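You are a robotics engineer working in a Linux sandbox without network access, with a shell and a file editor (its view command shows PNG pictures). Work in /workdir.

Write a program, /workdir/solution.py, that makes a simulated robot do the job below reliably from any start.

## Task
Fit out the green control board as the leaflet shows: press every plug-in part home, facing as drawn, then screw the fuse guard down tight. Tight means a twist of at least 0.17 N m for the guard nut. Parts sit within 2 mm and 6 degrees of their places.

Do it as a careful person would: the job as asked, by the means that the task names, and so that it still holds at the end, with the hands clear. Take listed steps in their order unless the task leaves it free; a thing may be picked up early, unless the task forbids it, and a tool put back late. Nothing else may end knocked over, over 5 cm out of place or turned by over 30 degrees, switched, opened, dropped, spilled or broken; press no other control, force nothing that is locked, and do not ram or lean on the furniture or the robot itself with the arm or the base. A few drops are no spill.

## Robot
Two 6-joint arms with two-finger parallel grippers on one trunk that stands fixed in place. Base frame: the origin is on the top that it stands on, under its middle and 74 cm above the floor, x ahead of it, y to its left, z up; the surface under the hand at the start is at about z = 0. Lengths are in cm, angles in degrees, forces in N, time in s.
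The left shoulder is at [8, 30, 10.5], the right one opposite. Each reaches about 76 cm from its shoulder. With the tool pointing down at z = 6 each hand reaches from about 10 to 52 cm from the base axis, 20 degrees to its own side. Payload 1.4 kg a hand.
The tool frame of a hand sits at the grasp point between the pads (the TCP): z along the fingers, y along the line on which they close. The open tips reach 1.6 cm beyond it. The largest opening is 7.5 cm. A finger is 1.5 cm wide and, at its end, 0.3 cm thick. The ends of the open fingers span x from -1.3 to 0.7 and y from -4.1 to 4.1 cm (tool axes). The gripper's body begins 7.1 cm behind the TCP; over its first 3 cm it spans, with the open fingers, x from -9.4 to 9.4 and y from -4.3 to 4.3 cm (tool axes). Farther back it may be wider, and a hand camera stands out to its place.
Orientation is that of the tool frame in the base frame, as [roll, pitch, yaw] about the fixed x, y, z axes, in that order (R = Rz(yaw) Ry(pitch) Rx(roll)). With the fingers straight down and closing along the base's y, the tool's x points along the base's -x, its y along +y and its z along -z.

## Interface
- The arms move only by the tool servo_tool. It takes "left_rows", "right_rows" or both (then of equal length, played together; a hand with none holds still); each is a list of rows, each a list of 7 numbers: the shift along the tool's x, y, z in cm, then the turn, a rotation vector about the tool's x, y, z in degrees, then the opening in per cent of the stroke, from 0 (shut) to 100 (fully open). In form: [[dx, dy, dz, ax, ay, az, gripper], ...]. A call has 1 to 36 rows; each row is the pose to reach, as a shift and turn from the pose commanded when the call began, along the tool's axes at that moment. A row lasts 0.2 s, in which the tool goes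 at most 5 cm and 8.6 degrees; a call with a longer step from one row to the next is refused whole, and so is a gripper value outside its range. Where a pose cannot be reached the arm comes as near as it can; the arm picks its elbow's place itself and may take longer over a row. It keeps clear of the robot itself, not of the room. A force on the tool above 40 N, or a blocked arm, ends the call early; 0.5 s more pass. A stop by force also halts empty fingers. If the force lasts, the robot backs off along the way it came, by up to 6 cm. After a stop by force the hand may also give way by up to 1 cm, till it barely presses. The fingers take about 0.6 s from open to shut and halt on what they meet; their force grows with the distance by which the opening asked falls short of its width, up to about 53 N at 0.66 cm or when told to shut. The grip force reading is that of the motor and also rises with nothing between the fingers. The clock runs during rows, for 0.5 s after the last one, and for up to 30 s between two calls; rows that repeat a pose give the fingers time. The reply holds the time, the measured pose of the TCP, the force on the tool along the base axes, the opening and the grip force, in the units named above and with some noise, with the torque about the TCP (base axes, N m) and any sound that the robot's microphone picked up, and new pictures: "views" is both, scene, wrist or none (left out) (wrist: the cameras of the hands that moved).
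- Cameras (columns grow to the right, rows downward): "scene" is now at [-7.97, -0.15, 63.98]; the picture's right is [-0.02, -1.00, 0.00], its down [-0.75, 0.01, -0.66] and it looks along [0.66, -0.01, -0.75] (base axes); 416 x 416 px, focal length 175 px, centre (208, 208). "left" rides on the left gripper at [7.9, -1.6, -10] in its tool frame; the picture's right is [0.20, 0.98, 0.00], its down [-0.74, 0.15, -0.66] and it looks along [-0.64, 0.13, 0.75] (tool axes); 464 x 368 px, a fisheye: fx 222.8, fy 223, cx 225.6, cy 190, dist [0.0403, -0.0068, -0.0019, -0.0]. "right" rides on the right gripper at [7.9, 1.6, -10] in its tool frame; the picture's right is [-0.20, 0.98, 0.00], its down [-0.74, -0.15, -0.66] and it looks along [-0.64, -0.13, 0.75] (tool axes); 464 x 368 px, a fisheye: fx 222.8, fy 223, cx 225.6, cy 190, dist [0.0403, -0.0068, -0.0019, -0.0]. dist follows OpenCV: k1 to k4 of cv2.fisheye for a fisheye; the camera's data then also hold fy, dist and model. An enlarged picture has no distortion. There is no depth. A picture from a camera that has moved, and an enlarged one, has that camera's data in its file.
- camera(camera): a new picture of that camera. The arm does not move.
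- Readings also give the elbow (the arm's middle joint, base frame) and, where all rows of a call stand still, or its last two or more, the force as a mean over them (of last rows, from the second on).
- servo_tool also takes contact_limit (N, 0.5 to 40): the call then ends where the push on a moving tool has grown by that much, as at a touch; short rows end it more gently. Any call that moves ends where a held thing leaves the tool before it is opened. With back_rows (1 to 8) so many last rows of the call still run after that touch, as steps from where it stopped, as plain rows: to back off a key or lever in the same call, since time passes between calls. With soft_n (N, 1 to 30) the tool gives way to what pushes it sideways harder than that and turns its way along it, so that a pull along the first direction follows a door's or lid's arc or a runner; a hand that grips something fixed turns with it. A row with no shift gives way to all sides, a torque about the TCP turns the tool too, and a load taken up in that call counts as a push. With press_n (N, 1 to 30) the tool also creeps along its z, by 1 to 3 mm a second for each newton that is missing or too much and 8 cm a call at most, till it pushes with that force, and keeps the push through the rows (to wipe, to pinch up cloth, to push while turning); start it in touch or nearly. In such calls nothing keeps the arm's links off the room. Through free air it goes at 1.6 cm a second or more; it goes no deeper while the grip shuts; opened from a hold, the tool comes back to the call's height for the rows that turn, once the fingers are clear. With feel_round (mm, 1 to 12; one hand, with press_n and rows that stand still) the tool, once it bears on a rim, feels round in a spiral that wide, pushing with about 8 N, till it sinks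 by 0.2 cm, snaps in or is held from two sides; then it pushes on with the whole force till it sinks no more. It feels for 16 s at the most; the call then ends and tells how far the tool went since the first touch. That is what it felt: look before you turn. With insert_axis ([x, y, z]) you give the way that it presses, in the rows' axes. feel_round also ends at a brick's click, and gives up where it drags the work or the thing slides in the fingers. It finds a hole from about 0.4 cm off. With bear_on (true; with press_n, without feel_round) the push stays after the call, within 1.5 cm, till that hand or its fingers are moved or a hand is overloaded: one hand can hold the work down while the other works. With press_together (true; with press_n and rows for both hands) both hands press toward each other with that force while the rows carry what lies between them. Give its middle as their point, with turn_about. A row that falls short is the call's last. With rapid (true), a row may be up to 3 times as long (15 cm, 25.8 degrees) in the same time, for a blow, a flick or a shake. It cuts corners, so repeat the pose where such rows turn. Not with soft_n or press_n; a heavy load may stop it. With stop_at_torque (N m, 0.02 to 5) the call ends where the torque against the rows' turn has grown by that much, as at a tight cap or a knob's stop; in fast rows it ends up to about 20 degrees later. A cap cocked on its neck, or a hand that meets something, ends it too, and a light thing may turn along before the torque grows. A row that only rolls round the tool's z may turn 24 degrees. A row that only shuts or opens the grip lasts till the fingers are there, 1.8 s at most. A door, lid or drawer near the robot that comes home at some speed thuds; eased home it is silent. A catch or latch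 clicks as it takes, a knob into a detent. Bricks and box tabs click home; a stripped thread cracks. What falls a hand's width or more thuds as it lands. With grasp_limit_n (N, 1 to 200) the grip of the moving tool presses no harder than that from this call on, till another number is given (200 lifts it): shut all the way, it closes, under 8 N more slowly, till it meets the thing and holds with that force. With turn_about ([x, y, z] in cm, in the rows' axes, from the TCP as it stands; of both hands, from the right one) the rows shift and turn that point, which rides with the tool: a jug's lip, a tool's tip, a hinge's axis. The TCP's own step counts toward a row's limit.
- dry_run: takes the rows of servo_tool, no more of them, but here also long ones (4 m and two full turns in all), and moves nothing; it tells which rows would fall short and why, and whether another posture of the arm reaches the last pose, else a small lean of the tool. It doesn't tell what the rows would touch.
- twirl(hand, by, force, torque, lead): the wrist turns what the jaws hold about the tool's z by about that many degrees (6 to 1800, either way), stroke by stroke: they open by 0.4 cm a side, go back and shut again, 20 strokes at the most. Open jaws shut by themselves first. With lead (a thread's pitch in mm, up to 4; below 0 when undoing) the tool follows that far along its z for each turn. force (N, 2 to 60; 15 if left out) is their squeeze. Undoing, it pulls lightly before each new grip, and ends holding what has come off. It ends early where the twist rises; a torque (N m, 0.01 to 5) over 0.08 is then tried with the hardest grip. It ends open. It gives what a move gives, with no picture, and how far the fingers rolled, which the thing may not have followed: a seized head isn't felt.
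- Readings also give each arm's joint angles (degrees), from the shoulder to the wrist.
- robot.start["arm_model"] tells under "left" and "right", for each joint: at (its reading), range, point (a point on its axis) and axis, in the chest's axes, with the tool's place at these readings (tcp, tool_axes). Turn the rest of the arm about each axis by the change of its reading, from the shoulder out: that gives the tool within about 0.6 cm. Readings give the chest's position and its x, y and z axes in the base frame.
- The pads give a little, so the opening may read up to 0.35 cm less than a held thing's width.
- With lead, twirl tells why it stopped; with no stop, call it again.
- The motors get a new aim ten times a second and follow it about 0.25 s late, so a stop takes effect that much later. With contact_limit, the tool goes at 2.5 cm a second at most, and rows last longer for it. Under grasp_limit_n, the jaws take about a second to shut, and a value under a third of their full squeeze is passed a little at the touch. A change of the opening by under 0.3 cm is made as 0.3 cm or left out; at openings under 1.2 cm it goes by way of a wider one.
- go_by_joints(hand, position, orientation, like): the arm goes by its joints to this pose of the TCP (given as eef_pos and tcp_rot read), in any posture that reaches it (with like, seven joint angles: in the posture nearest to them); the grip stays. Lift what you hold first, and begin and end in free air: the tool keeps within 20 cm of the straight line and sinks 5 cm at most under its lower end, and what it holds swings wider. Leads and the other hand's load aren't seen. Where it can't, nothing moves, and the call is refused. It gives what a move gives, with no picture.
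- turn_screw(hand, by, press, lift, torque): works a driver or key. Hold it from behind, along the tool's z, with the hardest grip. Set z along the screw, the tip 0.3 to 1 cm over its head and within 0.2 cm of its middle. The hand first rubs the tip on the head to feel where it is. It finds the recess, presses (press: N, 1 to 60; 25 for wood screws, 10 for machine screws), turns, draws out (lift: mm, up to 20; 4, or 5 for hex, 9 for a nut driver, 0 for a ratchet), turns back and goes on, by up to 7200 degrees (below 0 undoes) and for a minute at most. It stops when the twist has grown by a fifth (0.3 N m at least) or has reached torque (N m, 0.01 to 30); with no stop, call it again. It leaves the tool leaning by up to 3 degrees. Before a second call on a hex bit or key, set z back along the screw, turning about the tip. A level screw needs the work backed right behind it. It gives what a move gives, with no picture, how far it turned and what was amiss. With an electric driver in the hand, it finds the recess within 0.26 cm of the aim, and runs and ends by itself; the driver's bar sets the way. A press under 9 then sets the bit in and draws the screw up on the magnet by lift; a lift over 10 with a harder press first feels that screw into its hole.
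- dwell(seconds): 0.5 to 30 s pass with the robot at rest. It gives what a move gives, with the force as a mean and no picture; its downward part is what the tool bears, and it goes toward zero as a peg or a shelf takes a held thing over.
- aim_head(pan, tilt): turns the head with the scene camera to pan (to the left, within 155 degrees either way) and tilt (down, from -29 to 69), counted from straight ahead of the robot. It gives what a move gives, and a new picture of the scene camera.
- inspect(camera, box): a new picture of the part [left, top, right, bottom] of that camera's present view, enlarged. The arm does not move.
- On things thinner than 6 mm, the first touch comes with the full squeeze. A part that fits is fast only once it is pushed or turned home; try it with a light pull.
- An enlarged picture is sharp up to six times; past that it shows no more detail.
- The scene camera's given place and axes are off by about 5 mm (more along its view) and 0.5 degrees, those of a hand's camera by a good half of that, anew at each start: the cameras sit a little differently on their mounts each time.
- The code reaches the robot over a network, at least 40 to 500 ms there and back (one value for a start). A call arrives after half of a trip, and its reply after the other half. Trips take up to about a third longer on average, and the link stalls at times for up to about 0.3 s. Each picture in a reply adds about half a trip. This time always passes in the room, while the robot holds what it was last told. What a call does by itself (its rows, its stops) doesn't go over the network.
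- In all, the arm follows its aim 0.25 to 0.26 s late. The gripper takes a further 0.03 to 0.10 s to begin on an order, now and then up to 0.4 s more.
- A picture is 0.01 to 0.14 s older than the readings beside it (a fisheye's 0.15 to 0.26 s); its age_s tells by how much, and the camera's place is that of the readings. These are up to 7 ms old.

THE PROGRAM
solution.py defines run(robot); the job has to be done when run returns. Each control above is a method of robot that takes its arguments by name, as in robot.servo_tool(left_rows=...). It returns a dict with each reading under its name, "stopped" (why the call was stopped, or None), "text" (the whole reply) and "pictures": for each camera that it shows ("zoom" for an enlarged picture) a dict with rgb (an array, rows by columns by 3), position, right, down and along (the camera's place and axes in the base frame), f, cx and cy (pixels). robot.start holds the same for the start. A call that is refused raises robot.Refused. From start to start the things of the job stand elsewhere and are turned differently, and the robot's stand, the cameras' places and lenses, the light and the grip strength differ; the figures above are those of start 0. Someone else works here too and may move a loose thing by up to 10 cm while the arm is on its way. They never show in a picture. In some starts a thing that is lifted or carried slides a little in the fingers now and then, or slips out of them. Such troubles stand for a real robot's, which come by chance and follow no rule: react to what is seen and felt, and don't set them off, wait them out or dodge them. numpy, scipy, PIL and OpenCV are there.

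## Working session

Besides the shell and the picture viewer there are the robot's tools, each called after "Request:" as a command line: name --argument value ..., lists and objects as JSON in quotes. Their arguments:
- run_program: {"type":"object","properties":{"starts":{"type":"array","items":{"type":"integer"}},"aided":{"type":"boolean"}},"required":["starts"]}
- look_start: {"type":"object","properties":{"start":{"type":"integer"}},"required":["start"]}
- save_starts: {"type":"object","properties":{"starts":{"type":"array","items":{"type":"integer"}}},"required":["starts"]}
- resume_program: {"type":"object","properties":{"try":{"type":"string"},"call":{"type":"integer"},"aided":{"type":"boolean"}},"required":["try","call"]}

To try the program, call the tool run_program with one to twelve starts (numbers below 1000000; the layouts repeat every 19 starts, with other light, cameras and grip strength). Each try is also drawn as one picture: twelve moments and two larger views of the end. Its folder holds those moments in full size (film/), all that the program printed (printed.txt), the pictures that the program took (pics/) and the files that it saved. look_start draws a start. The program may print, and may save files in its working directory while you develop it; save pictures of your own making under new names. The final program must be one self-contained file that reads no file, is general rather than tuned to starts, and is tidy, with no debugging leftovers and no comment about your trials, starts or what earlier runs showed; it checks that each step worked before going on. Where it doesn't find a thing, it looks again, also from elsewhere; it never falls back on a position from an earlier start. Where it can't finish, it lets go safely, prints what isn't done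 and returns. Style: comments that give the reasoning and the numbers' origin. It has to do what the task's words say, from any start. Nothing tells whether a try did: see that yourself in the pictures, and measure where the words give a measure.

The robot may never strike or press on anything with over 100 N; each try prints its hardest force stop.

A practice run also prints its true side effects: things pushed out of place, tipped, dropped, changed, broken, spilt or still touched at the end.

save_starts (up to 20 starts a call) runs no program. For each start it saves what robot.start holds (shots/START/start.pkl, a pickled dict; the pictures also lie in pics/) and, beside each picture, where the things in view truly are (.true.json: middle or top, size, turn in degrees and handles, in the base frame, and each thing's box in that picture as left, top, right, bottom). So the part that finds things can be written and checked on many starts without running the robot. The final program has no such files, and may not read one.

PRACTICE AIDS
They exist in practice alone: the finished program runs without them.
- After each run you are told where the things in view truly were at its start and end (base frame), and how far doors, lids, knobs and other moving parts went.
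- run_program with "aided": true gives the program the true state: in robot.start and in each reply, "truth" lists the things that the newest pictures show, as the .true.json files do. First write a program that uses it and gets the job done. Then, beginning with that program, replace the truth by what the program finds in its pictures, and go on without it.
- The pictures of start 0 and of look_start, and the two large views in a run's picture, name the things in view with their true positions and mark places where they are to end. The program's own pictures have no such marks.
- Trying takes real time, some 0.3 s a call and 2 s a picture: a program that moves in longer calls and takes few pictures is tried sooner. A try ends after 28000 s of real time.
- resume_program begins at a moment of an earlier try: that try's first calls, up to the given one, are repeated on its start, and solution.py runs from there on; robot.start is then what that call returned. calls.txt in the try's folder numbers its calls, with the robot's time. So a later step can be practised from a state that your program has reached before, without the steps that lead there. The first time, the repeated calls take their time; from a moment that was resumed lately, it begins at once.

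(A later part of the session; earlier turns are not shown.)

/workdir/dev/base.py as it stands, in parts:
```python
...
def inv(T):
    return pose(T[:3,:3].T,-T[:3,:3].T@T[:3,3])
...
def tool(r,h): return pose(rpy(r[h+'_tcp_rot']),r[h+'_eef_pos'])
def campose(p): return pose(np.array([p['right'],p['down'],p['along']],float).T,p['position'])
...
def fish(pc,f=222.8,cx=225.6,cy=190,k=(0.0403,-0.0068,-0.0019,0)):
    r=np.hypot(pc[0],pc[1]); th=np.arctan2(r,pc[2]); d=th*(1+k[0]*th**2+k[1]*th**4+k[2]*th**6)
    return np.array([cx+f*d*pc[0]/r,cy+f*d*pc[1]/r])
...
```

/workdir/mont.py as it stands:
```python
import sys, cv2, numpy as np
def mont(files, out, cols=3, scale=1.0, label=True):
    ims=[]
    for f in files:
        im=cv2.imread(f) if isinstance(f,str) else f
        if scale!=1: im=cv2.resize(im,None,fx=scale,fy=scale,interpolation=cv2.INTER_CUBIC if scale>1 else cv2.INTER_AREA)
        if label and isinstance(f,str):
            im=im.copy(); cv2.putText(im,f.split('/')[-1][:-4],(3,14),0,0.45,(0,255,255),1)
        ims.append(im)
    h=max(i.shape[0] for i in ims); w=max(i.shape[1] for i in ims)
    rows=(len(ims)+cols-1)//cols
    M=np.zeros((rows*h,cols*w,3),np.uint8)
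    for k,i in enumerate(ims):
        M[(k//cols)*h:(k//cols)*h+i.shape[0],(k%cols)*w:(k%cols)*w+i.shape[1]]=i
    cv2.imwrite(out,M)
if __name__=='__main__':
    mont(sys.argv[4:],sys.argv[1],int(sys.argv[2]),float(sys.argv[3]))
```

Request:
run_program --starts '[0,1,12,19]' --aided true

```text
start 0: the program ran to its end; ended at 162 s after 99 calls; force stops 0; side effects: none; picture: runs/006_start0/film.png
truly, at the start (base frame, cm): white standoff middle [26.8, -15.4, 2.3], turned -126.0 degrees; white standoff middle [22.6, -35.7, 1.7], turned 45.0 degrees; fuse guard middle [36.6, -30.4, 2.3], turned -90.0 degrees; yellow fuse middle [51.9, 21.3, 0.5], turned 101.0 degrees; green fuse middle [41.6, 41.1, 0.5], turned 111.0 degrees; orange fuse middle [48.4, -11.3, 0.5], turned -171.0 degrees; blue fuse middle [43.6, 9.9, 0.5], turned 146.0 degrees; driver module middle [48.0, 30.3, 1.3], turned -1.0 degrees; driver module middle [25.8, 38.4, 1.4], turned -159.0 degrees; driver module middle [50.7, 29.2, 1.4], turned -169.0 degrees; cube relay middle [27.7, 35.3, 1.8], turned 89.0 degrees; cube relay middle [48.7, 12.1, 1.7], turned 96.0 degrees; processor module middle [19.2, 11.9, 1.1], turned 144.0 degrees; radio module middle [42.3, 0.7, 1.1], turned -52.0 degrees; arming plug middle [51.0, -1.1, 0.7], turned 114.0 degrees; guard nut middle [44.3, -23.0, 0.8], turned -16.0 degrees
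truly, at the end (base frame, cm): white standoff middle [26.8, -15.4, 2.3], turned -126.0 degrees; fuse guard middle [36.6, -30.4, 2.3], turned -90.0 degrees; green fuse middle [41.6, 41.1, 0.5], turned 111.0 degrees; orange fuse middle [48.4, -11.3, 0.5], turned -171.0 degrees; blue fuse middle [43.6, 9.9, 0.5], turned 146.0 degrees; driver module middle [48.0, 30.3, 1.3], turned -1.0 degrees; driver module middle [25.8, 38.4, 1.4], turned -159.0 degrees; driver module middle [50.7, 29.2, 1.4], turned -169.0 degrees; cube relay middle [27.7, 35.3, 1.8], turned 89.0 degrees; cube relay middle [48.7, 12.1, 1.7], turned 96.0 degrees; processor module middle [19.2, 11.9, 1.1], turned 144.0 degrees; radio module middle [42.3, 0.7, 1.1], turned -52.0 degrees; arming plug middle [51.0, -1.1, 0.7], turned 114.0 degrees; guard nut middle [44.3, -23.0, 0.8], turned -16.0 degrees; guard board middle [33.0, -30.4, 1.2], turned -90.0 degrees; module board middle [35.5, 22.6, 1.1], turned -90.0 degrees
.
.
.
.
.
.
.
.
.
.
.
.
.
.
.
.
.
.
.
.
.
.
.
.
.
.
.
.
.
.
.
.
.
.
.
.
.
.
.
.
.
.
.
.
.
.
.
.
.
.
.
.
.
.
.
.
.
.
.
.
.
.
.
.
.
.
.
.
.
.
.
.
.
.
.
.
.
.
.
.
.
.
.
.
.
.
.
.
.
.
.
.
.
.
.
.
.
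.
.
.
.
.
.
.
.
.
.
.
.
.
.
.
.
.
.
.
.
.
.
.
.
.
.
.
.
.
.
.
.
.
.
.
.
.
.
.
.
.
.
.
.
.
.
.
.
.
.
.
.
.
.
.
.
.
.
.
.
.
.
.
.
.
.
.
.
.
.
.
.
.
.
.
.
.
.
.
.
.
.
.
.
.
.
.
.
.
.
.
.
.
.
.
.
.
.
.
.
.
.
.
.
.
.
.
.
.
.
.
.
.
.
.
.
.
.
.
.
.
.
.
.
.
.
.
.
.
.
.
.
.
.
.
.
.
.
.
.
.
.
.
.
.
.
.
.
.
.
.
.
.
.
.
.
.
.
.
.
.
.
.
.
.
.
.
.
.
.
.
.
.
.
.
.
.
.
.
.
.
.
.
.
.
.
.
.
.
.
.
.
.
.
.
.
.
.
.
.
.
.
.

start 1: the program ran to its end; ended at 151 s after 99 calls; force stops 0; side effects: none; picture: runs/006_start1/film.png
truly, at the start (base frame, cm): white standoff middle [25.5, -52.3, 1.7], turned 65.0 degrees; fuse guard middle [39.2, -37.8, 2.3], turned -95.0 degrees; yellow fuse middle [41.4, -7.9, 0.5], turned 122.0 degrees; green fuse middle [22.0, 2.6, 1.9], turned 107.0 degrees; orange fuse middle [17.0, 0.9, 1.1], turned 180.0 degrees; blue fuse middle [17.6, -4.3, 1.4], turned -180.0 degrees; driver module middle [15.9, 6.6, 1.4], turned -62.0 degrees; driver module middle [46.6, 16.0, 1.4], turned -54.0 degrees; driver module middle [44.3, 27.6, 1.4], turned -32.0 degrees; cube relay middle [46.6, 9.0, 1.4], turned -141.0 degrees; cube relay middle [14.1, 14.6, 1.7], turned 91.0 degrees; processor module middle [13.8, 23.7, 1.1], turned 117.0 degrees; radio module middle [47.1, 25.0, 1.1], turned -116.0 degrees; arming plug middle [12.9, -5.9, 0.7], turned -76.0 degrees; guard nut middle [16.4, -21.2, 0.8], turned 109.0 degrees; guard nut middle [31.0, -22.3, 1.0], turned 151.0 degrees
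truly, at the end (base frame, cm): fuse guard middle [39.1, -37.8, 2.3], turned -95.0 degrees; yellow fuse middle [41.4, -7.9, 0.5], turned 122.0 degrees; green fuse middle [22.0, 2.6, 1.9], turned 107.0 degrees; orange fuse middle [17.0, 0.9, 1.1], turned 180.0 degrees; blue fuse middle [17.6, -4.3, 1.4], turned -180.0 degrees; driver module middle [15.9, 6.6, 1.4], turned -62.0 degrees; driver module middle [46.6, 16.0, 1.4], turned -54.0 degrees; driver module middle [49.9, 35.3, 1.4], turned -31.0 degrees; cube relay middle [46.6, 9.0, 1.4], turned -141.0 degrees; cube relay middle [14.1, 14.6, 1.7], turned 91.0 degrees; processor module middle [13.8, 23.7, 1.1], turned 117.0 degrees; radio module middle [47.1, 25.0, 1.1], turned -116.0 degrees; arming plug middle [12.9, -5.9, 0.7], turned -76.0 degrees; guard nut middle [16.4, -21.2, 0.8], turned 109.0 degrees; guard nut middle [31.0, -22.3, 1.0], turned 151.0 degrees; guard board middle [35.5, -37.5, 1.2], turned -95.0 degrees
.
.
.
.
.
.
.
.
.
.
.
.
.
.
.
.
.
.
.
.
.
.
.
.
.
.
.
.
.
.
.
.
.
.
.
.
.
.
.
.
.
.
.
.
.
.
.
.
.
.
.
.
.
.
.
.
.
.
.
.
.
.
.
.
.
.
.
.
.
.
.
.
.
.
.
.
.
.
.
.
.
.
.
.
.
.
.
.
.
.
.
.
.
.
.
.
.
.
.
.
.
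.
.
.
.
.
.
.
.
.
.
.
.
.
.
.
.
.
.
.
.
.
.
.
.
.
.
.
.
.
.
.
.
.
.
.
.
.
.
.
.
.
.
.
.
.
.
.
.
.
.
.
.
.
.
.
.
.
.
.
.
.
.
.
.
.
.
.
.
.
.
.
.
.
.
.
.
.
.
.
.
.
.
.
.
.
.
.
.
.
.
.
.
.
.
.
.
.
.
.
.
.
.
.
.
.
.
.
.
.
.
.
.
.
.
.
.
.
.
.
.
.
.
.
.
.
.
.
.
.
.
.
.
.
.
.
.
.
.
.
.
.
.
.
.
.
.
.
.
.
.
.
.
.
.
.
.
.
.
.
.
.
.
.
.
.
.
.
.
.
.
.
.
.
.
.
.
.
.
.
.
.
.
.
.
.
.
.
.
.
.
.
.
.
.
.
.
.
.
.

start 12: the program ran to its end; ended at 95 s after 54 calls; force stops 0; side effects: none; picture: runs/006_start12/film.png
truly, at the start (base frame, cm): white standoff middle [43.3, -28.5, 1.7], turned -44.0 degrees; white standoff middle [41.7, -22.4, 1.7], turned -100.0 degrees; fuse guard middle [34.7, -52.7, 2.3], turned -91.0 degrees; yellow fuse middle [27.5, -10.5, 1.1], turned -85.0 degrees; green fuse middle [10.0, -12.1, 0.5], turned -71.0 degrees; orange fuse middle [22.6, -31.2, 1.4], turned 180.0 degrees; blue fuse middle [11.9, 3.3, 0.5], turned 147.0 degrees; driver module middle [35.6, 2.3, 2.5], turned 90.0 degrees; driver module middle [27.4, 3.2, 2.1], turned -16.0 degrees; driver module middle [44.9, -21.4, 1.4], turned -159.0 degrees; cube relay middle [20.4, -6.9, 1.7], turned -105.0 degrees; cube relay middle [28.8, 17.6, 1.7], turned 37.0 degrees; processor module middle [23.3, 13.8, 1.0], turned 2.0 degrees; radio module middle [20.6, -12.8, 1.2], turned -119.0 degrees; arming plug middle [48.5, 9.9, 0.7], turned -23.0 degrees; guard nut middle [20.3, -36.1, 0.8], turned -141.0 degrees
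truly, at the end (base frame, cm): yellow fuse middle [27.5, -10.5, 1.1], turned -85.0 degrees; green fuse middle [10.0, -12.1, 0.5], turned -71.0 degrees; orange fuse middle [22.6, -31.2, 1.4], turned 180.0 degrees; blue fuse middle [11.9, 3.3, 0.5], turned 147.0 degrees; driver module middle [35.6, 2.3, 2.5], turned 90.0 degrees; driver module middle [27.4, 3.2, 2.1], turned -16.0 degrees; cube relay middle [20.4, -6.9, 1.7], turned -105.0 degrees; cube relay middle [28.8, 17.6, 1.7], turned 37.0 degrees; processor module middle [23.3, 13.8, 1.0], turned 2.0 degrees; radio module middle [20.6, -12.8, 1.2], turned -119.0 degrees; arming plug middle [48.5, 9.9, 0.7], turned -23.0 degrees; module board middle [35.5, 2.6, 1.1], turned -90.0 degrees; control board leaflet middle [63.4, -19.8, 13.3], turned -88.0 degrees; towel middle [51.2, 48.7, 2.4], its own corners [[56.3, 47.8, 0.1], [59.1, 56.0, 2.4], [55.7, 55.3, 2.6], [40.8, 42.4, 0.1]], 22% lying open; guard board middle [31.1, -52.7, 1.2], turned -91.0 degrees
.
.
.
.
.
.
.
.
.
.
.
.
.
.
.
.
.
.
.
.
.
.
.
.
.
.
.
.
.
.
.
.
.
.
.
.
.
.
.
.
.
.
.
.
.
.
.
.
.
.
.
.
.
.
.
.
.
.
.
.
.
.
.
.
.
.
.
.
.
.
.
.
.
.
.
.
.
.
.
.
.
.
.
.
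.
.
.
.
.
.
.
.
.
.
.
.
.
.
.
.
.
.
.
.
.
.
.
.
.
.
.
.
.
.
.
.
.
.
.
.
.
.
.
.
.
.
.
.
.
.
.
.
.
.
.
.
.
.
.
.
.
.
.
.
.
.
.
.
.
.
.
.
.
.
.
.
.
.
.
.
.
.
.
.
.
.
.
.
.
.
.
.
.
.
.
.
.
.
.
.
.
.
.
.
.
.
.
.
.
.
.
.
.
.
.
.
.
.
.
.
.
.
.
.
.
.
.
.
.
.
.
.
.
.
.
.
.
.
.
.
.
.
.
.
.
.
.
.
.
.
.
.
.
.
.
.
.
.
.
.
.
.
.
.
.
.
.
.
.
.
.
.
.
.
.
.
.
.
.
.
.
.
.
.
.
.
.
.
.
.
.
.
.
.
.
.
.
.
.
.
.
.
.
.
.
.
.
.
.
.
.
.
.
.
.
.
.
.
.
.

start 19: the program ran to its end; ended at 67 s after 83 calls; force stops 0; side effects: none; picture: runs/006_start19/film.png
truly, at the start (base frame, cm): white standoff middle [26.8, -15.4, 2.3], turned -126.0 degrees; white standoff middle [22.6, -35.7, 1.7], turned 45.0 degrees; fuse guard middle [36.6, -30.4, 2.3], turned -90.0 degrees; yellow fuse middle [51.9, 21.3, 0.5], turned 101.0 degrees; green fuse middle [41.6, 41.1, 0.5], turned 111.0 degrees; orange fuse middle [48.4, -11.3, 0.5], turned -171.0 degrees; blue fuse middle [43.6, 9.9, 0.5], turned 146.0 degrees; driver module middle [48.0, 30.3, 1.3], turned -1.0 degrees; driver module middle [25.8, 38.4, 1.4], turned -159.0 degrees; driver module middle [50.7, 29.2, 1.4], turned -169.0 degrees; cube relay middle [27.7, 35.3, 1.8], turned 89.0 degrees; cube relay middle [48.7, 12.1, 1.7], turned 96.0 degrees; processor module middle [19.2, 11.9, 1.1], turned 144.0 degrees; radio module middle [42.3, 0.7, 1.1], turned -52.0 degrees; arming plug middle [51.0, -1.1, 0.7], turned 114.0 degrees; guard nut middle [44.3, -23.0, 0.8], turned -16.0 degrees
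truly, at the end (base frame, cm): white standoff middle [26.8, -15.4, 2.3], turned -126.0 degrees; white standoff middle [22.6, -35.7, 1.7], turned 45.0 degrees; fuse guard middle [36.6, -30.4, 2.3], turned -90.0 degrees; yellow fuse middle [51.9, 21.3, 0.5], turned 101.0 degrees; green fuse middle [41.6, 41.1, 0.5], turned 111.0 degrees; orange fuse middle [48.4, -11.3, 0.5], turned -171.0 degrees; blue fuse middle [43.6, 9.9, 0.5], turned 146.0 degrees; driver module middle [48.0, 30.3, 1.3], turned -1.0 degrees; driver module middle [25.8, 38.4, 1.4], turned -159.0 degrees; driver module middle [50.7, 29.2, 1.4], turned -169.0 degrees; cube relay middle [27.7, 35.3, 1.8], turned 89.0 degrees; cube relay middle [48.7, 12.1, 1.7], turned 96.0 degrees; processor module middle [19.2, 11.9, 1.1], turned 144.0 degrees; radio module middle [42.3, 0.7, 1.1], turned -52.0 degrees; arming plug middle [51.0, -1.1, 0.7], turned 114.0 degrees; guard nut middle [44.3, -23.0, 0.8], turned -16.0 degrees
-0.6] 58.3
ax5 -1 [0.16 0.43 0.49] [-1.1 -0.3  1.3] [-0.9, 1.0, -0.4] [42.4, 16.0, 0.0, 95.3, 69.7, 90.3, -0.6] 59.2
ax5 -1 [0.15 0.45 0.48] [-1.1 -0.4  1.2] [0.0, -0.6, -0.7] [42.4, 16.0, 0.0, 95.3, 69.7, 90.3, -0.6] 60.0
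ax5 -1 [0.15 0.48 0.48] [-1.1 -0.4  1.1] [-0.2, 0.6, 0.2] [42.3, 16.0, 0.0, 95.3, 69.7, 90.3, -0.5] 60.8
ax5 -1 [0.16 0.5  0.47] [-1.1 -0.4  0.9] [-0.2, -0.4, -0.2] [42.2, 16.0, 0.0, 95.3, 69.7, 90.3, -0.5] 61.5
ax5 -1 [0.14 0.45 0.47] [-1.1 -0.4  0.2] [0.2, -0.8, 0.3] [42.2, 16.0, 0.0, 95.3, 69.7, 90.3, 0.2] 62.3
ax5 1 [0.12 0.42 0.45] [-1.1 -0.5  0.2] [-0.7, -0.1, 0.0] [42.3, 16.0, 0.0, 95.3, 69.7, 90.3, 0.3] 63.0
ax5 1 [0.12 0.45 0.45] [-1.1 -0.5  0.2] [-0.1, -0.5, 0.8] [42.2, 16.0, 0.0, 95.3, 69.7, 90.3, 0.2] 63.8
rest [0.11 0.46 0.45] [-1.1 -0.5  0.2] [0.2, -0.1, -0.2] [42.2, 16.0, 0.0, 95.3, 69.7, 90.3, 0.2] 64.9
rest [0.11 0.45 0.44] [-1.1 -0.5  0.2] [0.0, -0.2, 0.0] [42.2, 16.0, 0.0, 95.3, 69.7, 90.3, 0.2] 66.1
rest [0.11 0.45 0.44] [-1.1 -0.5  0.2] [1.2, 0.5, -0.7] [42.2, 16.0, 0.0, 95.3, 69.7, 90.3, 0.2] 67.2
clock: 67.2
left_eef_pos: [27.89, 10.22, 8.66]
left_tcp_rot: [179.7, -0.9, 138.0]
left_wrist_force: [1.2, 0.5, -0.7]
left_mean force: [0.04, -0.11, -0.28]
left_moment: [0.05, 0.03, 0.0]
left_gripper_width: 7.49
left_finger_force: 0.0
left_joint angles: [42.2, 16.0, 0.0, 95.3, 69.7, 90.3, 0.2]
left_elbow: [12.9, 23.8, 35.9]
right_eef_pos: [40.04, -29.38, 12.31]
right_tcp_rot: [179.1, -0.3, 179.6]
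right_wrist_force: [1.0, -0.8, -0.3]
right_mean force: [-0.24, 0.09, 0.37]
right_moment: [0.0, 0.02, 0.02]
right_gripper_width: 7.49
right_finger_force: 0.2
right_joint angles: [0.5, 25.6, 0.0, 73.7, 81.0, 89.1, 0.9]
right_elbow: [19.39, -29.89, 34.3]
left joints allow a turn about the tool's z of: [120.0, -120.0]
chest position: [0.01, -0.01, 10.49]
chest axes: [[1.0, 0.0, 0.0], [0.0, 1.0, 0.0], [0.0, 0.0, 1.0]]
head pan, tilt: [-2.4, 54.7]
.
.
.
.
.
.
.
.
.
.
.
.
.
.
.
.
.
.
.
.
.
.
.
.
.
.
.
.
.
.
.
.
.
.
.
.
.
.
.
.
.
.
.
.
.
.
.
.
.
.
.
.
.
.
.
.
.
.
.
.
.
.
.
.
.
.
.
.
.
.
.
.
.
.
.
.
.
.
.
.
.
.
.
.
.
.
.
.
.
.
.
.
.
.
.
.
.
.
.
.
.
.
.
.
.
.
.
.
.
.
.
.
.
.
.
.
.
.
.
.
.
.
.
.
.
.
.
.
.
.
.
.
.
.
.
.
.
.
.
.
.
.
.
.
.
.
.
.
.
.
.
.
.
.
.
.
.
.
.
.
.
.
.
.
.
.
.
.
.
.
.
.
.
.
.
.
.
.
.
.
.
.
.
.
.
.
.
.
.
.
.
.
.
.
.
.
.
.
.
.
.
.
.
.
.
.
.
.
.
.
.
.
.
.
.
.
.
.
.
.
.
.
.
.
.
.
.
.
.
.
.
.
.
.
.
.
.
.
.
.
.
.
.
.
.
.
.
.
.
.
.
.
.
.
.
.
.
.
.
.
.
.
.
.
.
.
.
.
.
.
.
.
.
.
.
.
.
.
.
.
.
.
.
.
.
.
.
.
.
.
.
.
.
.
.
.
.
.
.
.
```

```bash
cd /workdir; grep -E '^ax' runs/006_start19/printed.txt | sed -E 's/ +/ /g' | cut -d']' -f1,2 | awk 'NR<=68' | paste - - | cut -c1-130; L=$(ls runs/006_start0/pics/*zoom.png | sed -n '1,33p'); python3 mont.py tmp/a.png 6 0.7 $L
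```

```text
ax0 1 [0.06 0.04 0.11] [ 0. 0.1 -0.1	ax0 1 [ 0.18 -0. 0.24] [ 0. 0.4 -0. 
ax0 1 [0.27 0.03 0.32] [ 0. 0.5 -0.1	ax0 1 [ 0.44 -0.01 0.48] [-0. 0.7 -0. 
ax0 1 [0.42 0.01 0.4 ] [-0. 0.6 -0. 	ax0 -1 [0.43 0.03 0.4 ] [-0. 0.6 -0. 
ax0 -1 [0.44 0.02 0.4 ] [-0. 0.6 -0. 	ax0 -1 [0.43 0.04 0.41] [-0. 0.6 -0. 
ax0 -1 [0.44 0.06 0.41] [ 0. 0.6 -0.1	ax0 -1 [0.45 0.06 0.42] [ 0. 0.6 -0.1
ax0 -1 [0.46 0.03 0.42] [ 0. 0.6 -0.1	ax0 -1 [0.45 0.05 0.42] [ 0. 0.6 -0.1
ax0 -1 [0.45 0.07 0.42] [ 0. 0.6 -0.1	ax0 1 [0.45 0.04 0.41] [-0. 0.6 -0. 
ax0 1 [0.43 0.06 0.41] [ 0. 0.5 -0.1	ax0 1 [0.42 0.04 0.4 ] [ 0. 0.5 -0. 
ax1 1 [0.42 0.1 0.4 ] [ 0. 0.5 -0.1	ax1 1 [0.42 0.13 0.39] [ 0. 0.5 -0.2
ax1 1 [0.43 0.16 0.38] [ 0. 0.5 -0.1	ax1 1 [0.42 0.17 0.38] [ 0. 0.5 -0. 
ax1 1 [0.42 0.25 0.4 ] [-0. 0.5 0.1	ax1 -1 [0.42 0.26 0.39] [-0. 0.4 0.1
ax1 -1 [0.41 0.23 0.39] [-0. 0.4 0.1	ax1 -1 [0.4 0.2 0.38] [-0. 0.4 0.2
ax1 -1 [0.4 0.2 0.37] [-0. 0.4 0.2	ax1 -1 [0.39 0.15 0.36] [-0. 0.4 0.2
ax1 -1 [0.38 0.11 0.36] [-0. 0.4 0.3	ax1 -1 [0.37 0.08 0.36] [-0. 0.4 0.3
ax1 -1 [0.36 0.08 0.36] [-0. 0.3 0.3	ax1 1 [0.37 0.07 0.35] [-0. 0.4 0.4
ax1 1 [0.38 0.09 0.35] [-0. 0.4 0.3	ax1 1 [0.37 0.14 0.35] [-0. 0.3 0.3
ax2 1 [0.36 0.13 0.35] [-0.1 0.3 0.3	ax2 1 [0.34 0.12 0.36] [-0.1 0.2 0.3
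ax2 1 [0.25 0.13 0.37] [-0.1 0.1 0.3	ax2 1 [0.26 0.14 0.37] [-0.1 0.1 0.3
ax2 1 [0.09 0.15 0.43] [-0.1 -0.4 0.2	ax2 -1 [0.08 0.14 0.43] [-0.1 -0.4 0.3
ax2 -1 [0.1 0.14 0.43] [-0.1 -0.4 0.3	ax2 -1 [0.1 0.1 0.43] [-0.1 -0.4 0.3
ax2 -1 [0.12 0.12 0.42] [-0.1 -0.3 0.3	ax2 -1 [0.12 0.13 0.41] [-0.1 -0.3 0.3
ax2 -1 [0.14 0.13 0.4 ] [-0.1 -0.3 0.3	ax2 -1 [0.15 0.13 0.39] [-0.1 -0.2 0.3
ax2 -1 [0.14 0.13 0.39] [-0.1 -0.3 0.3	ax2 1 [0.14 0.13 0.38] [-0.1 -0.3 0.3
ax2 1 [0.12 0.13 0.39] [-0.1 -0.3 0.3	ax2 1 [0.09 0.13 0.39] [-0.1 -0.4 0.3
ax3 1 [0.09 0.2 0.39] [-0. -0.4 0.1	ax3 1 [0.09 0.19 0.4 ] [ 0.1 -0.4 0.1
ax3 1 [0.11 0.3 0.39] [ 0.4 -0.4 0.1	ax3 -1 [0.1 0.29 0.39] [ 0.4 -0.4 0.2
ax3 -1 [0.08 0.22 0.39] [ 0.3 -0.4 0.3	ax3 -1 [0.07 0.17 0.38] [ 0.1 -0.5 0.4
ax3 -1 [0.1 0.29 0.36] [-0.3 -0.4 0.4	ax3 -1 [0.06 0.35 0.33] [-1.2 -0.4 0.8
ax3 1 [0.06 0.37 0.33] [-1.3 -0.4 0.7	ax3 1 [0.07 0.43 0.35] [-1.1 -0.5 0.6
ax4 1 [0.11 0.42 0.35] [-1.1 -0.3 0.7	ax4 1 [0.01 0.4 0.26] [-1.1 -0.5 0.7
ax4 1 [-0.16 0.35 0.01] [-1.1 -0.8 0.7	ax4 -1 [-0.12 0.33 -0.01] [-1.1 -0.7 0.7
ax4 -1 [-0.16 0.35 -0.01] [-1.1 -0.8 0.7	ax4 -1 [-0.23 0.41 0.01] [-1.1 -1. 0.6
ax4 -1 [-0. 0.43 0.2 ] [-1.1 -0.6 0.6	ax4 -1 [0.13 0.39 0.5 ] [-1.2 -0.5 0.7
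ax4 1 [0.13 0.43 0.49] [-1.1 -0.5 0.6	ax4 1 [0.16 0.44 0.5 ] [-1.1 -0.4 0.6
```

View /workdir/tmp/a.png

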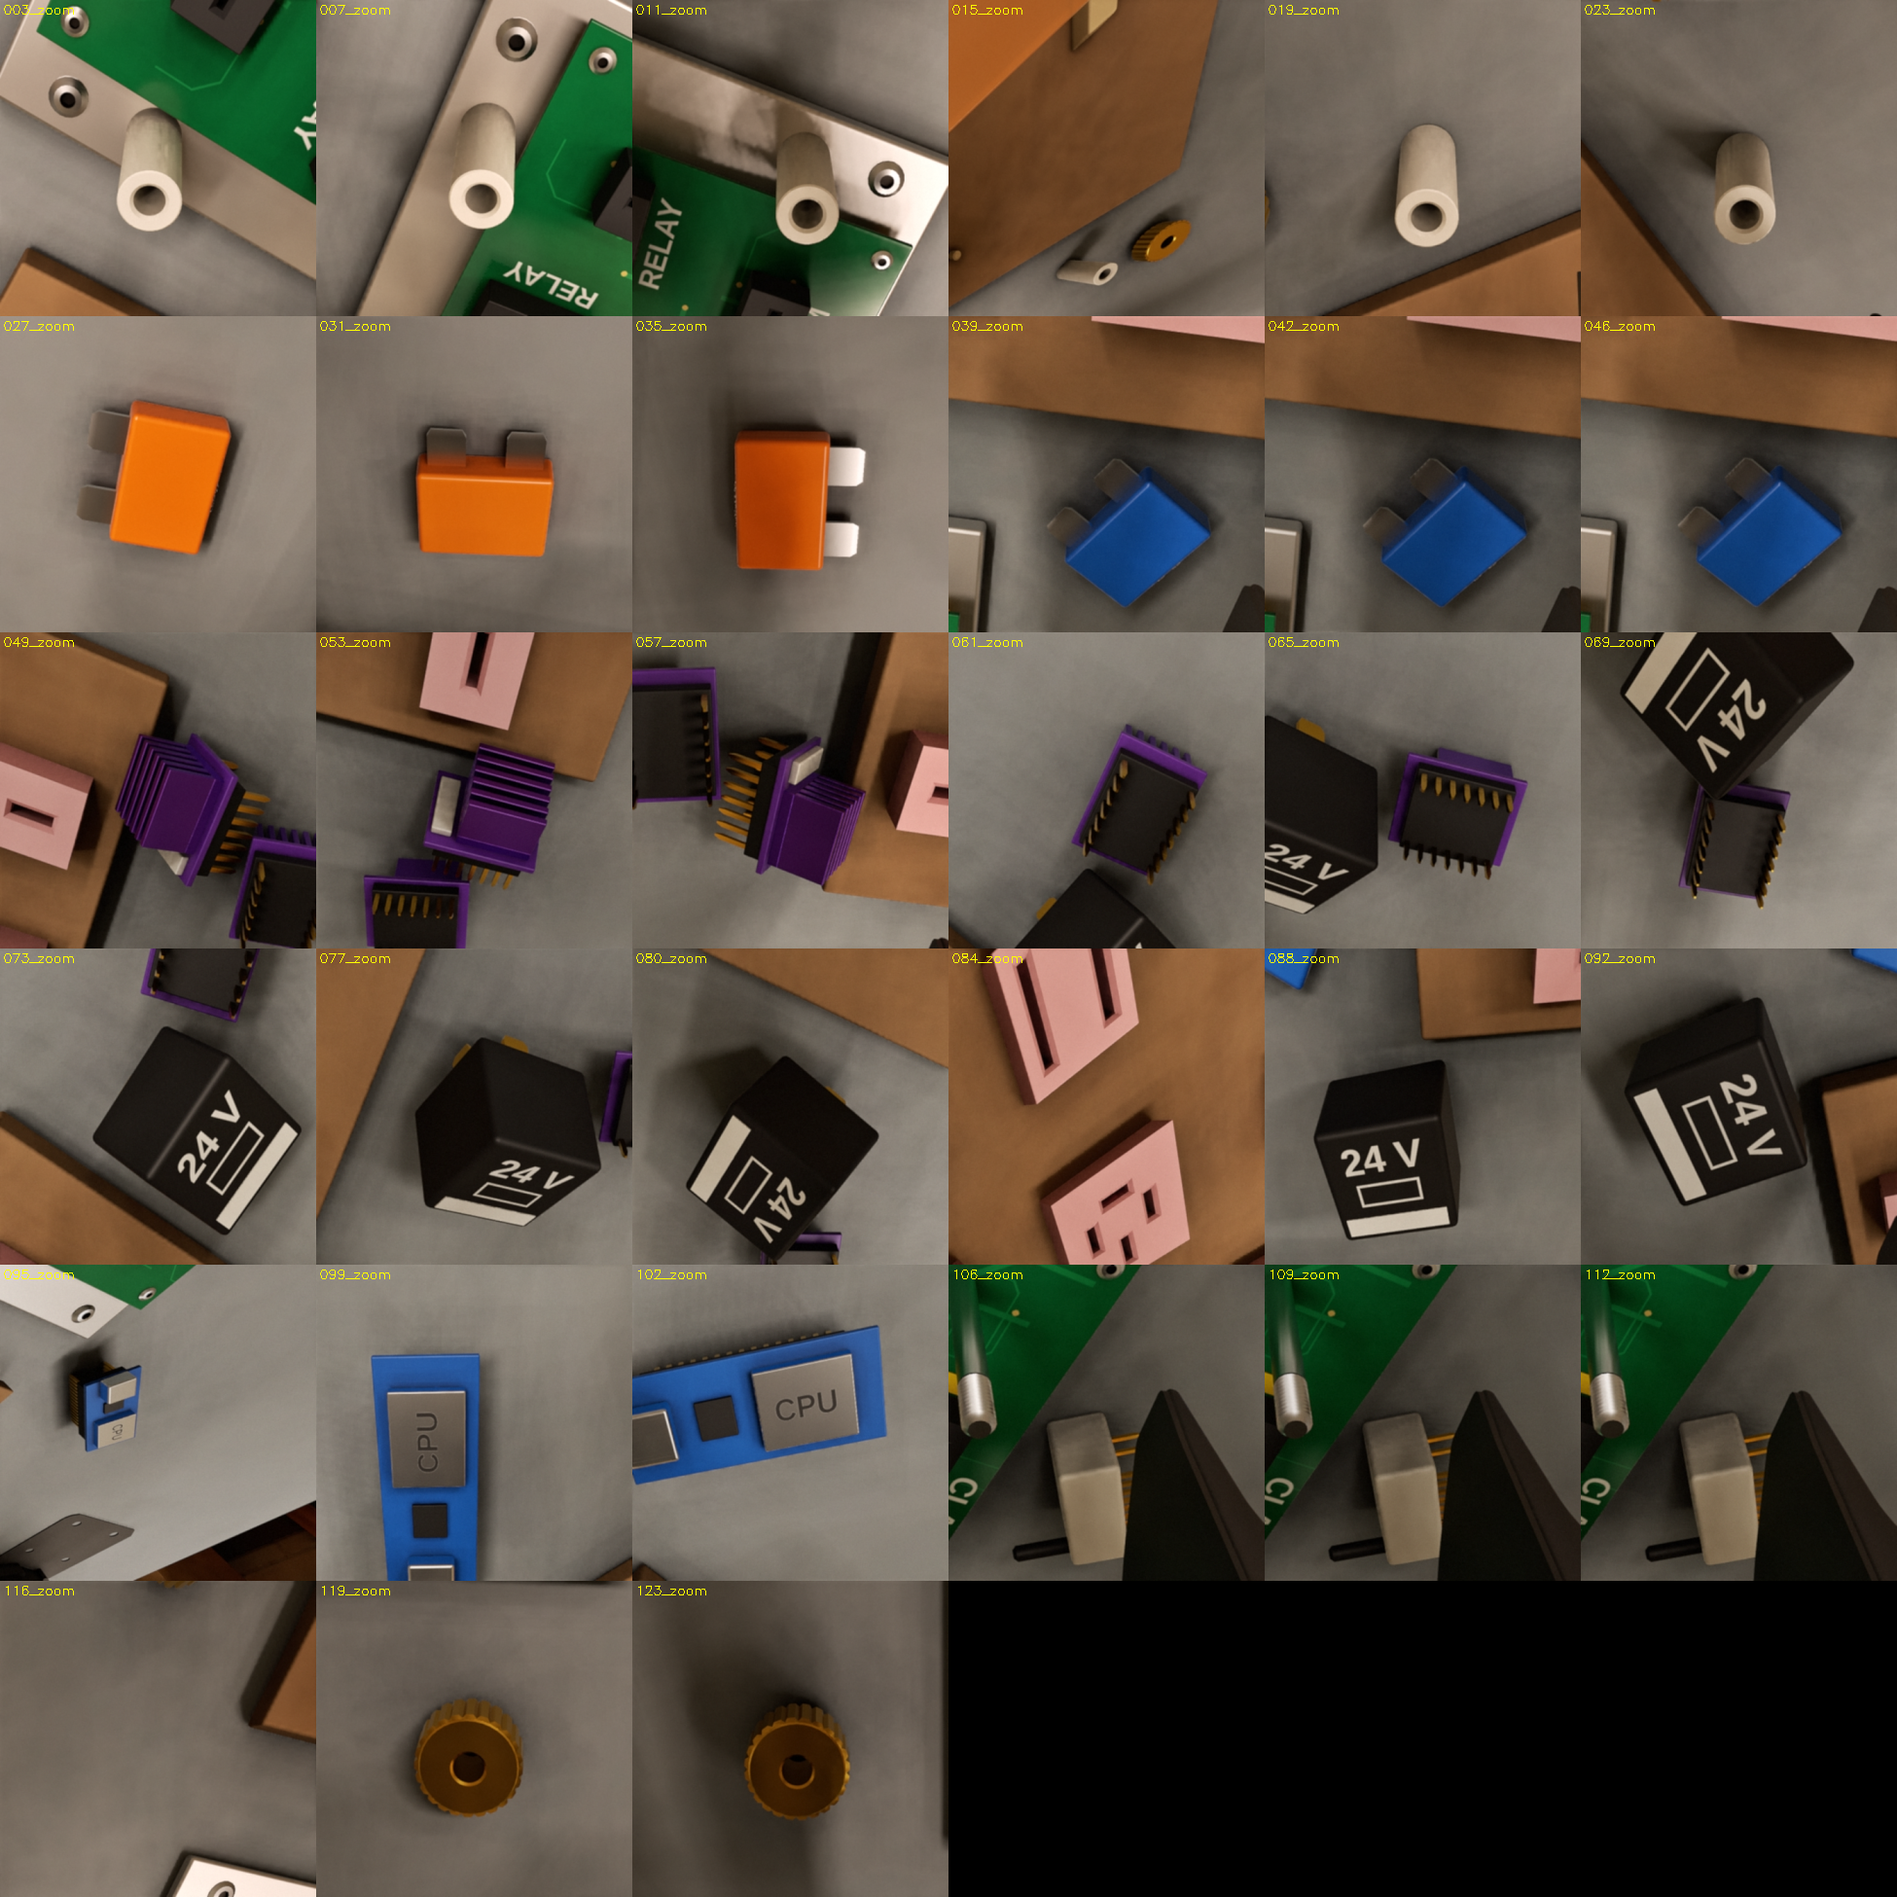

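```bash
cd /workdir; sed -n 30,48p runs/006_start0/calls.txt | cut -c1-200; L=$(ls runs/006_start1/pics/*zoom.png | sed -n '13,33p'; ls runs/006_start12/pics/*zoom.png | sed -n '4,18p'); python3 mont.py tmp/a.png 6 0.66 $L
```

```text
30 52.2 s inspect
31 53.4 s servo_tool
32 54.6 s dwell
33 54.9 s inspect
34 56.1 s servo_tool
35 57.3 s dwell
36 57.6 s inspect
37 59.9 s servo_tool
38 61.2 s dwell
39 61.6 s inspect
40 65.2 s servo_tool
41 66.5 s dwell
42 66.8 s inspect
43 70.3 s servo_tool
44 71.6 s dwell
45 71.8 s inspect
46 77.2 s servo_tool
47 78.5 s dwell
48 78.8 s inspect
```

View /workdir/tmp/a.png

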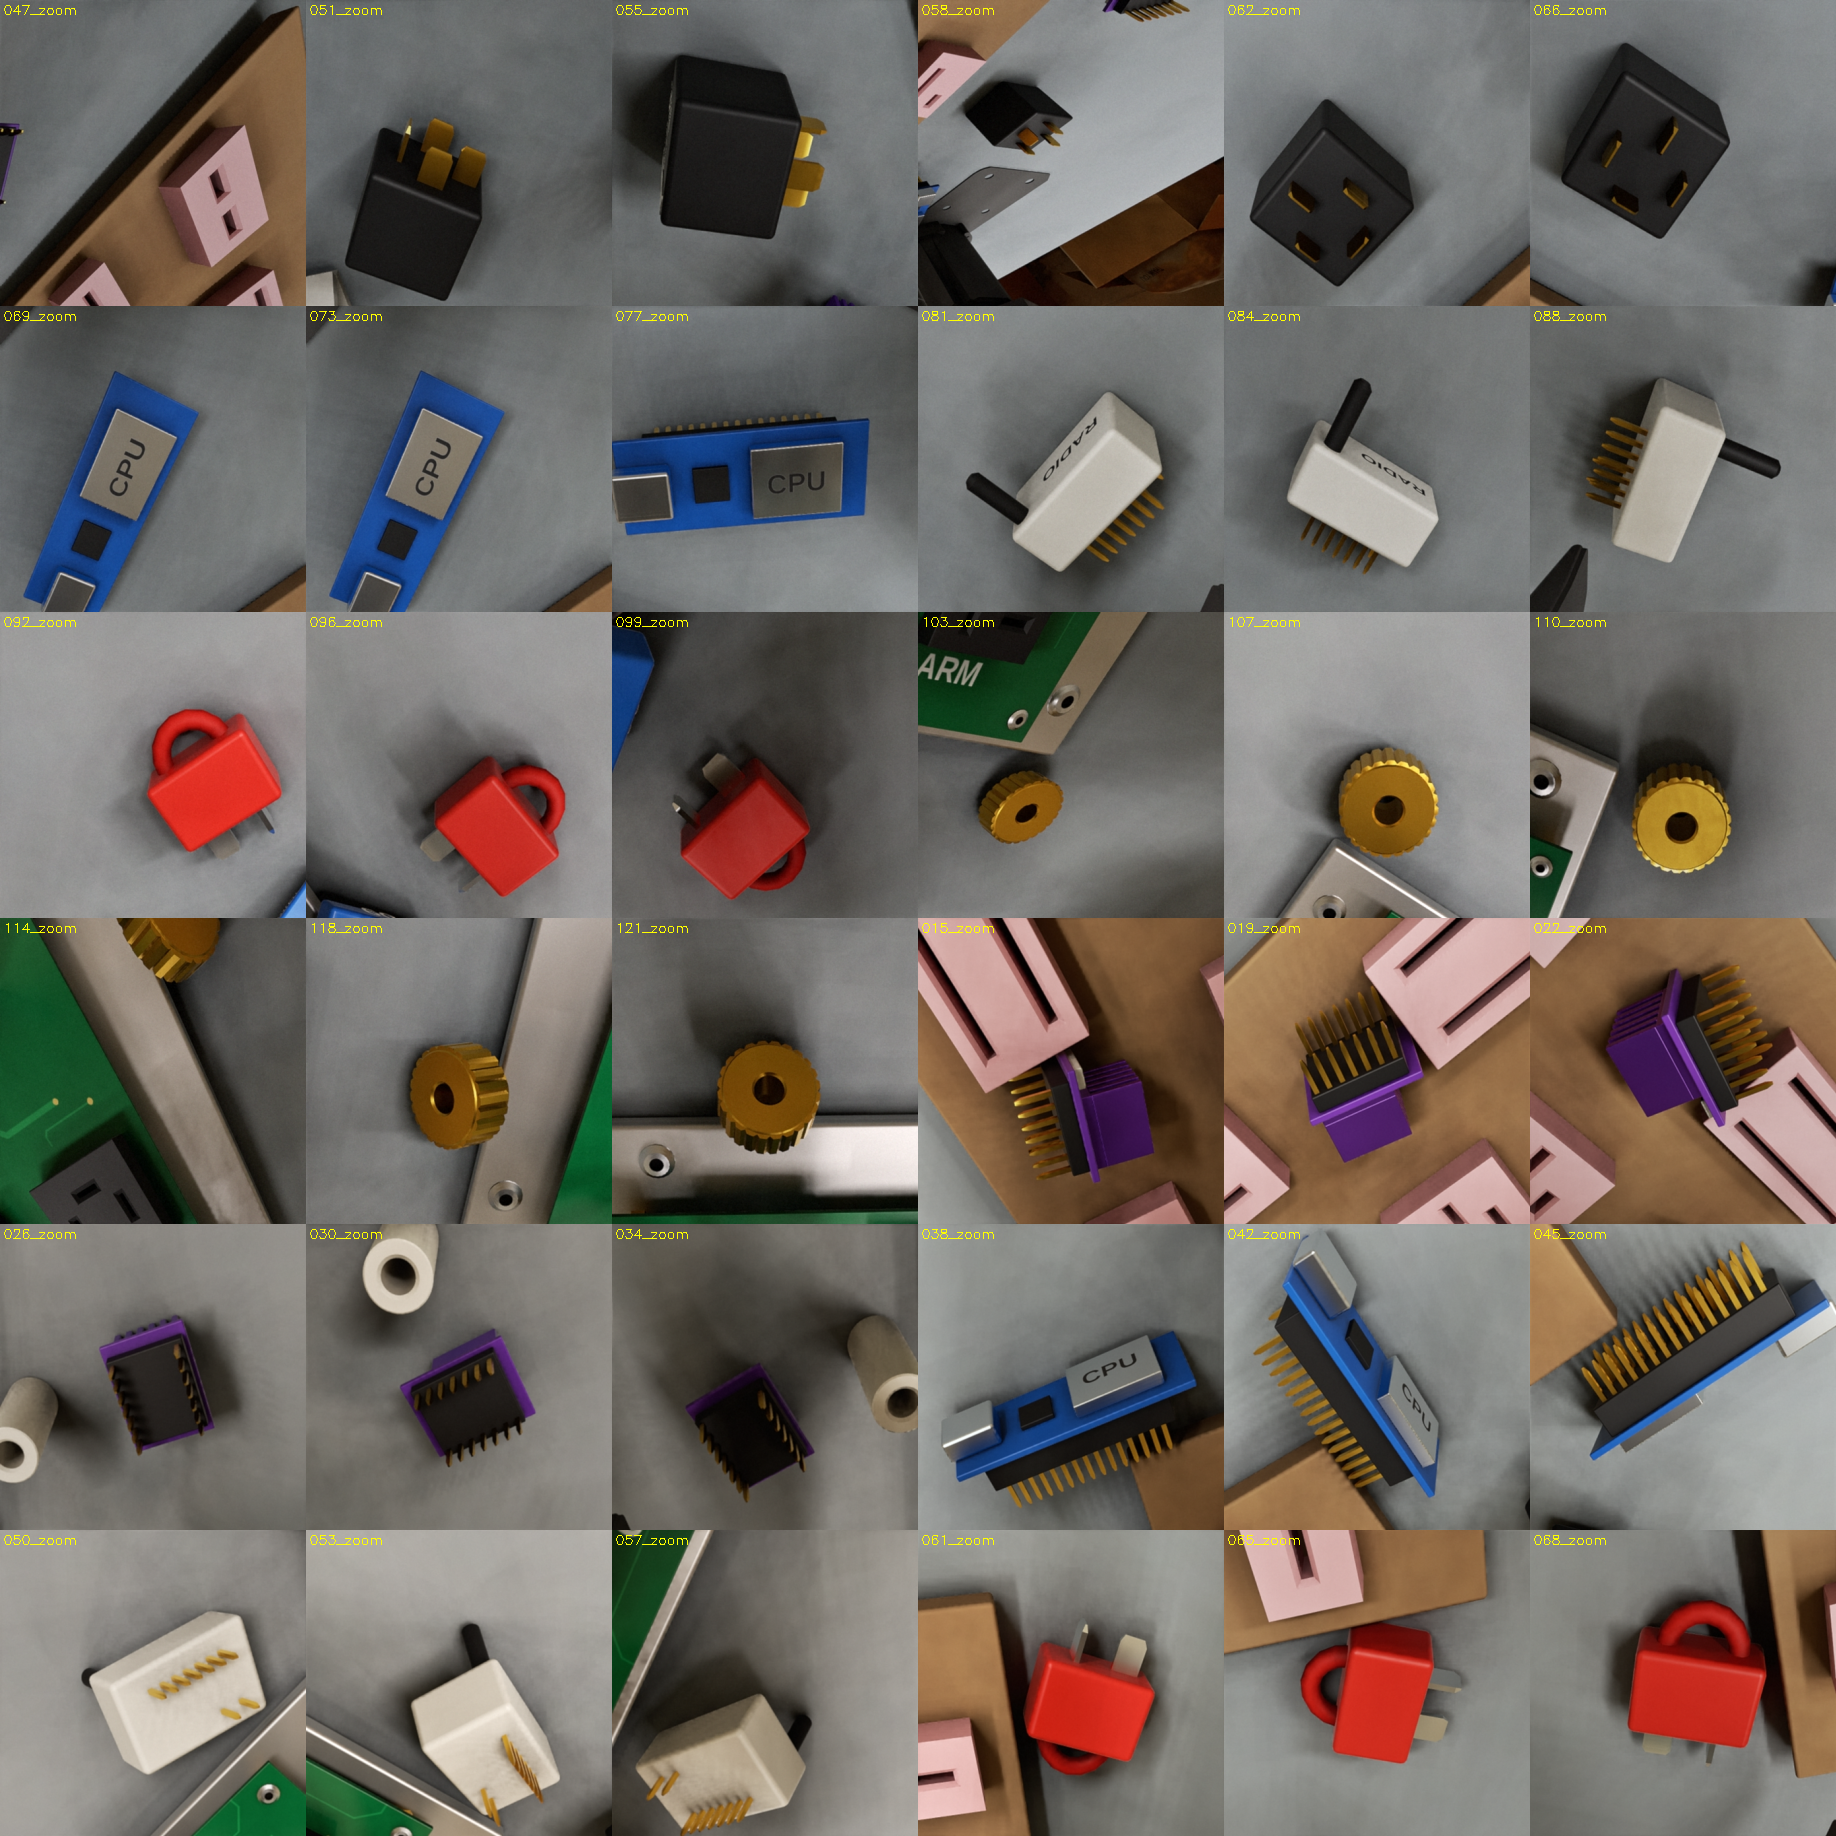

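```bash
cd /workdir; python3 - <<'EOF'
import sys; sys.path.insert(0,'/workdir/dev')
from base import *
import glob
from mont import mont
ims=[]
for k in range(12):
    d=pickle.load(open(f'/workdir/shots/{k}/start.pkl','rb'))
    p=d['pictures']['right']; im=p['rgb'][:,:,::-1]
    a=np.hstack([im[160:190,148:178],im[156:186,272:302]])
    a=cv2.resize(a,None,fx=5,fy=5,interpolation=cv2.INTER_CUBIC)
    C=inv(tool(d,'right'))@campose(p)
    for P,o in(([0.,-3.9,1.6],(148,160)),([0.,3.9,1.6],(272-30,156))):
        u=fish((inv(C)@np.r_[P,1])[:3]); cv2.circle(a,tuple(((u-o)*5).astype(int)),3,(0,0,255),-1)
    ims.append(a)
mont(ims,'tmp/a.png',4)
def unfish(u,f=222.8,fy=223.0,cx=225.6,cy=190,k=(0.0403,-0.0068,-0.0019,0)):
    x=np.array([(u[0]-cx)/f,(u[1]-cy)/fy]); d=np.linalg.norm(x); th=d
    for _ in range(10): th=d/(1+k[0]*th**2+k[1]*th**4+k[2]*th**6)
    return np.r_[x/d*np.sin(th),np.cos(th)]
d=pickle.load(open(f'/workdir/shots/0/start.pkl','rb'))
for f in sorted(glob.glob('runs/005_start0/p*.pkl'))[:8]:
    p=pickle.load(open(f,'rb')); h=p['cam']; b=p['box']
    C=inv(tool(d,h))@campose(d['pictures'][h])
    D=inv(tool(p['read'],h)@C)@campose(p)
    c=unfish([(b[0]+b[2])/2,(b[1]+b[3])/2])
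    print(np.round(b,1),p['f'],p['cx'],p['cy'],D[:3,2].round(4),c.round(4),D[:3,0].round(4),D[:3,1].round(4),D[:3,3].round(2))
EOF
```

```text
[ 90.1  52.2 347.7 309.8] 312.3 247.3 252.4 [-2.0e-04  2.7e-03  1.0e+00] [-0.0301 -0.0404  0.9987] [ 1.0e+00 -2.2e-03  2.0e-04] [ 0.0022  1.     -0.0027] [-0.13  0.05  0.09]
[132.3 184.2 214.  266. ] 1140.3 523.0 34.5 [0.     0.0028 1.    ] [-0.2316  0.1549  0.9604] [ 0.9999 -0.0022  0.    ] [ 0.0022  1.     -0.0028] [-0.13  0.05  0.09]
[121.9 124.9 223.1 226.1] 927.0 474.2 299.8 [1.000e-04 2.900e-03 9.999e-01] [-0.2354 -0.0643  0.9698] [ 9.999e-01 -2.200e-03 -1.000e-04] [ 0.0022  1.     -0.0029] [-0.13  0.06  0.09]
[114.   39.4 234.9 160.3] 635.9 420.0 548.9 [3.e-04 3.e-03 1.e+00] [-0.2196 -0.387   0.8955] [ 9.999e-01 -2.300e-03 -3.000e-04] [ 0.0022  1.     -0.0031] [-0.12  0.06  0.09]
[207.2 192.7 287.6 273.1] 1200.3 105.1 -14.4 [4.0e-04 3.1e-03 1.0e+00] [0.0968 0.1905 0.9769] [ 1.0e+00 -2.3e-03 -4.0e-04] [ 0.0022  1.     -0.0032] [-0.12  0.06  0.09]
[214.6 137.2 313.3 235.9] 984.7 49.8 248.8 [6.0e-04 3.3e-03 1.0e+00] [ 0.1712 -0.0155  0.9851] [ 1.0e+00 -2.3e-03 -6.0e-04] [ 0.0023  1.     -0.0034] [-0.12  0.06  0.09]
[228.6  58.3 345.3 175. ] 695.6 -5.1 510.5 [7.0e-04 3.5e-03 1.0e+00] [ 0.2653 -0.3167  0.9107] [ 1.0e+00 -2.3e-03 -7.0e-04] [ 0.0023  1.     -0.0035] [-0.11  0.06  0.09]
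[ 92.4  27.7 367.9 303.2] 267.8 221.4 284.4 [9.000e-04 0.000e+00 9.999e-01] [ 0.0203 -0.1097  0.9938] [ 9.999e-01 -1.200e-03 -9.000e-04] [ 1.1e-03  1.0e+00 -1.0e-04] [-0.01  0.02  0.03]
```

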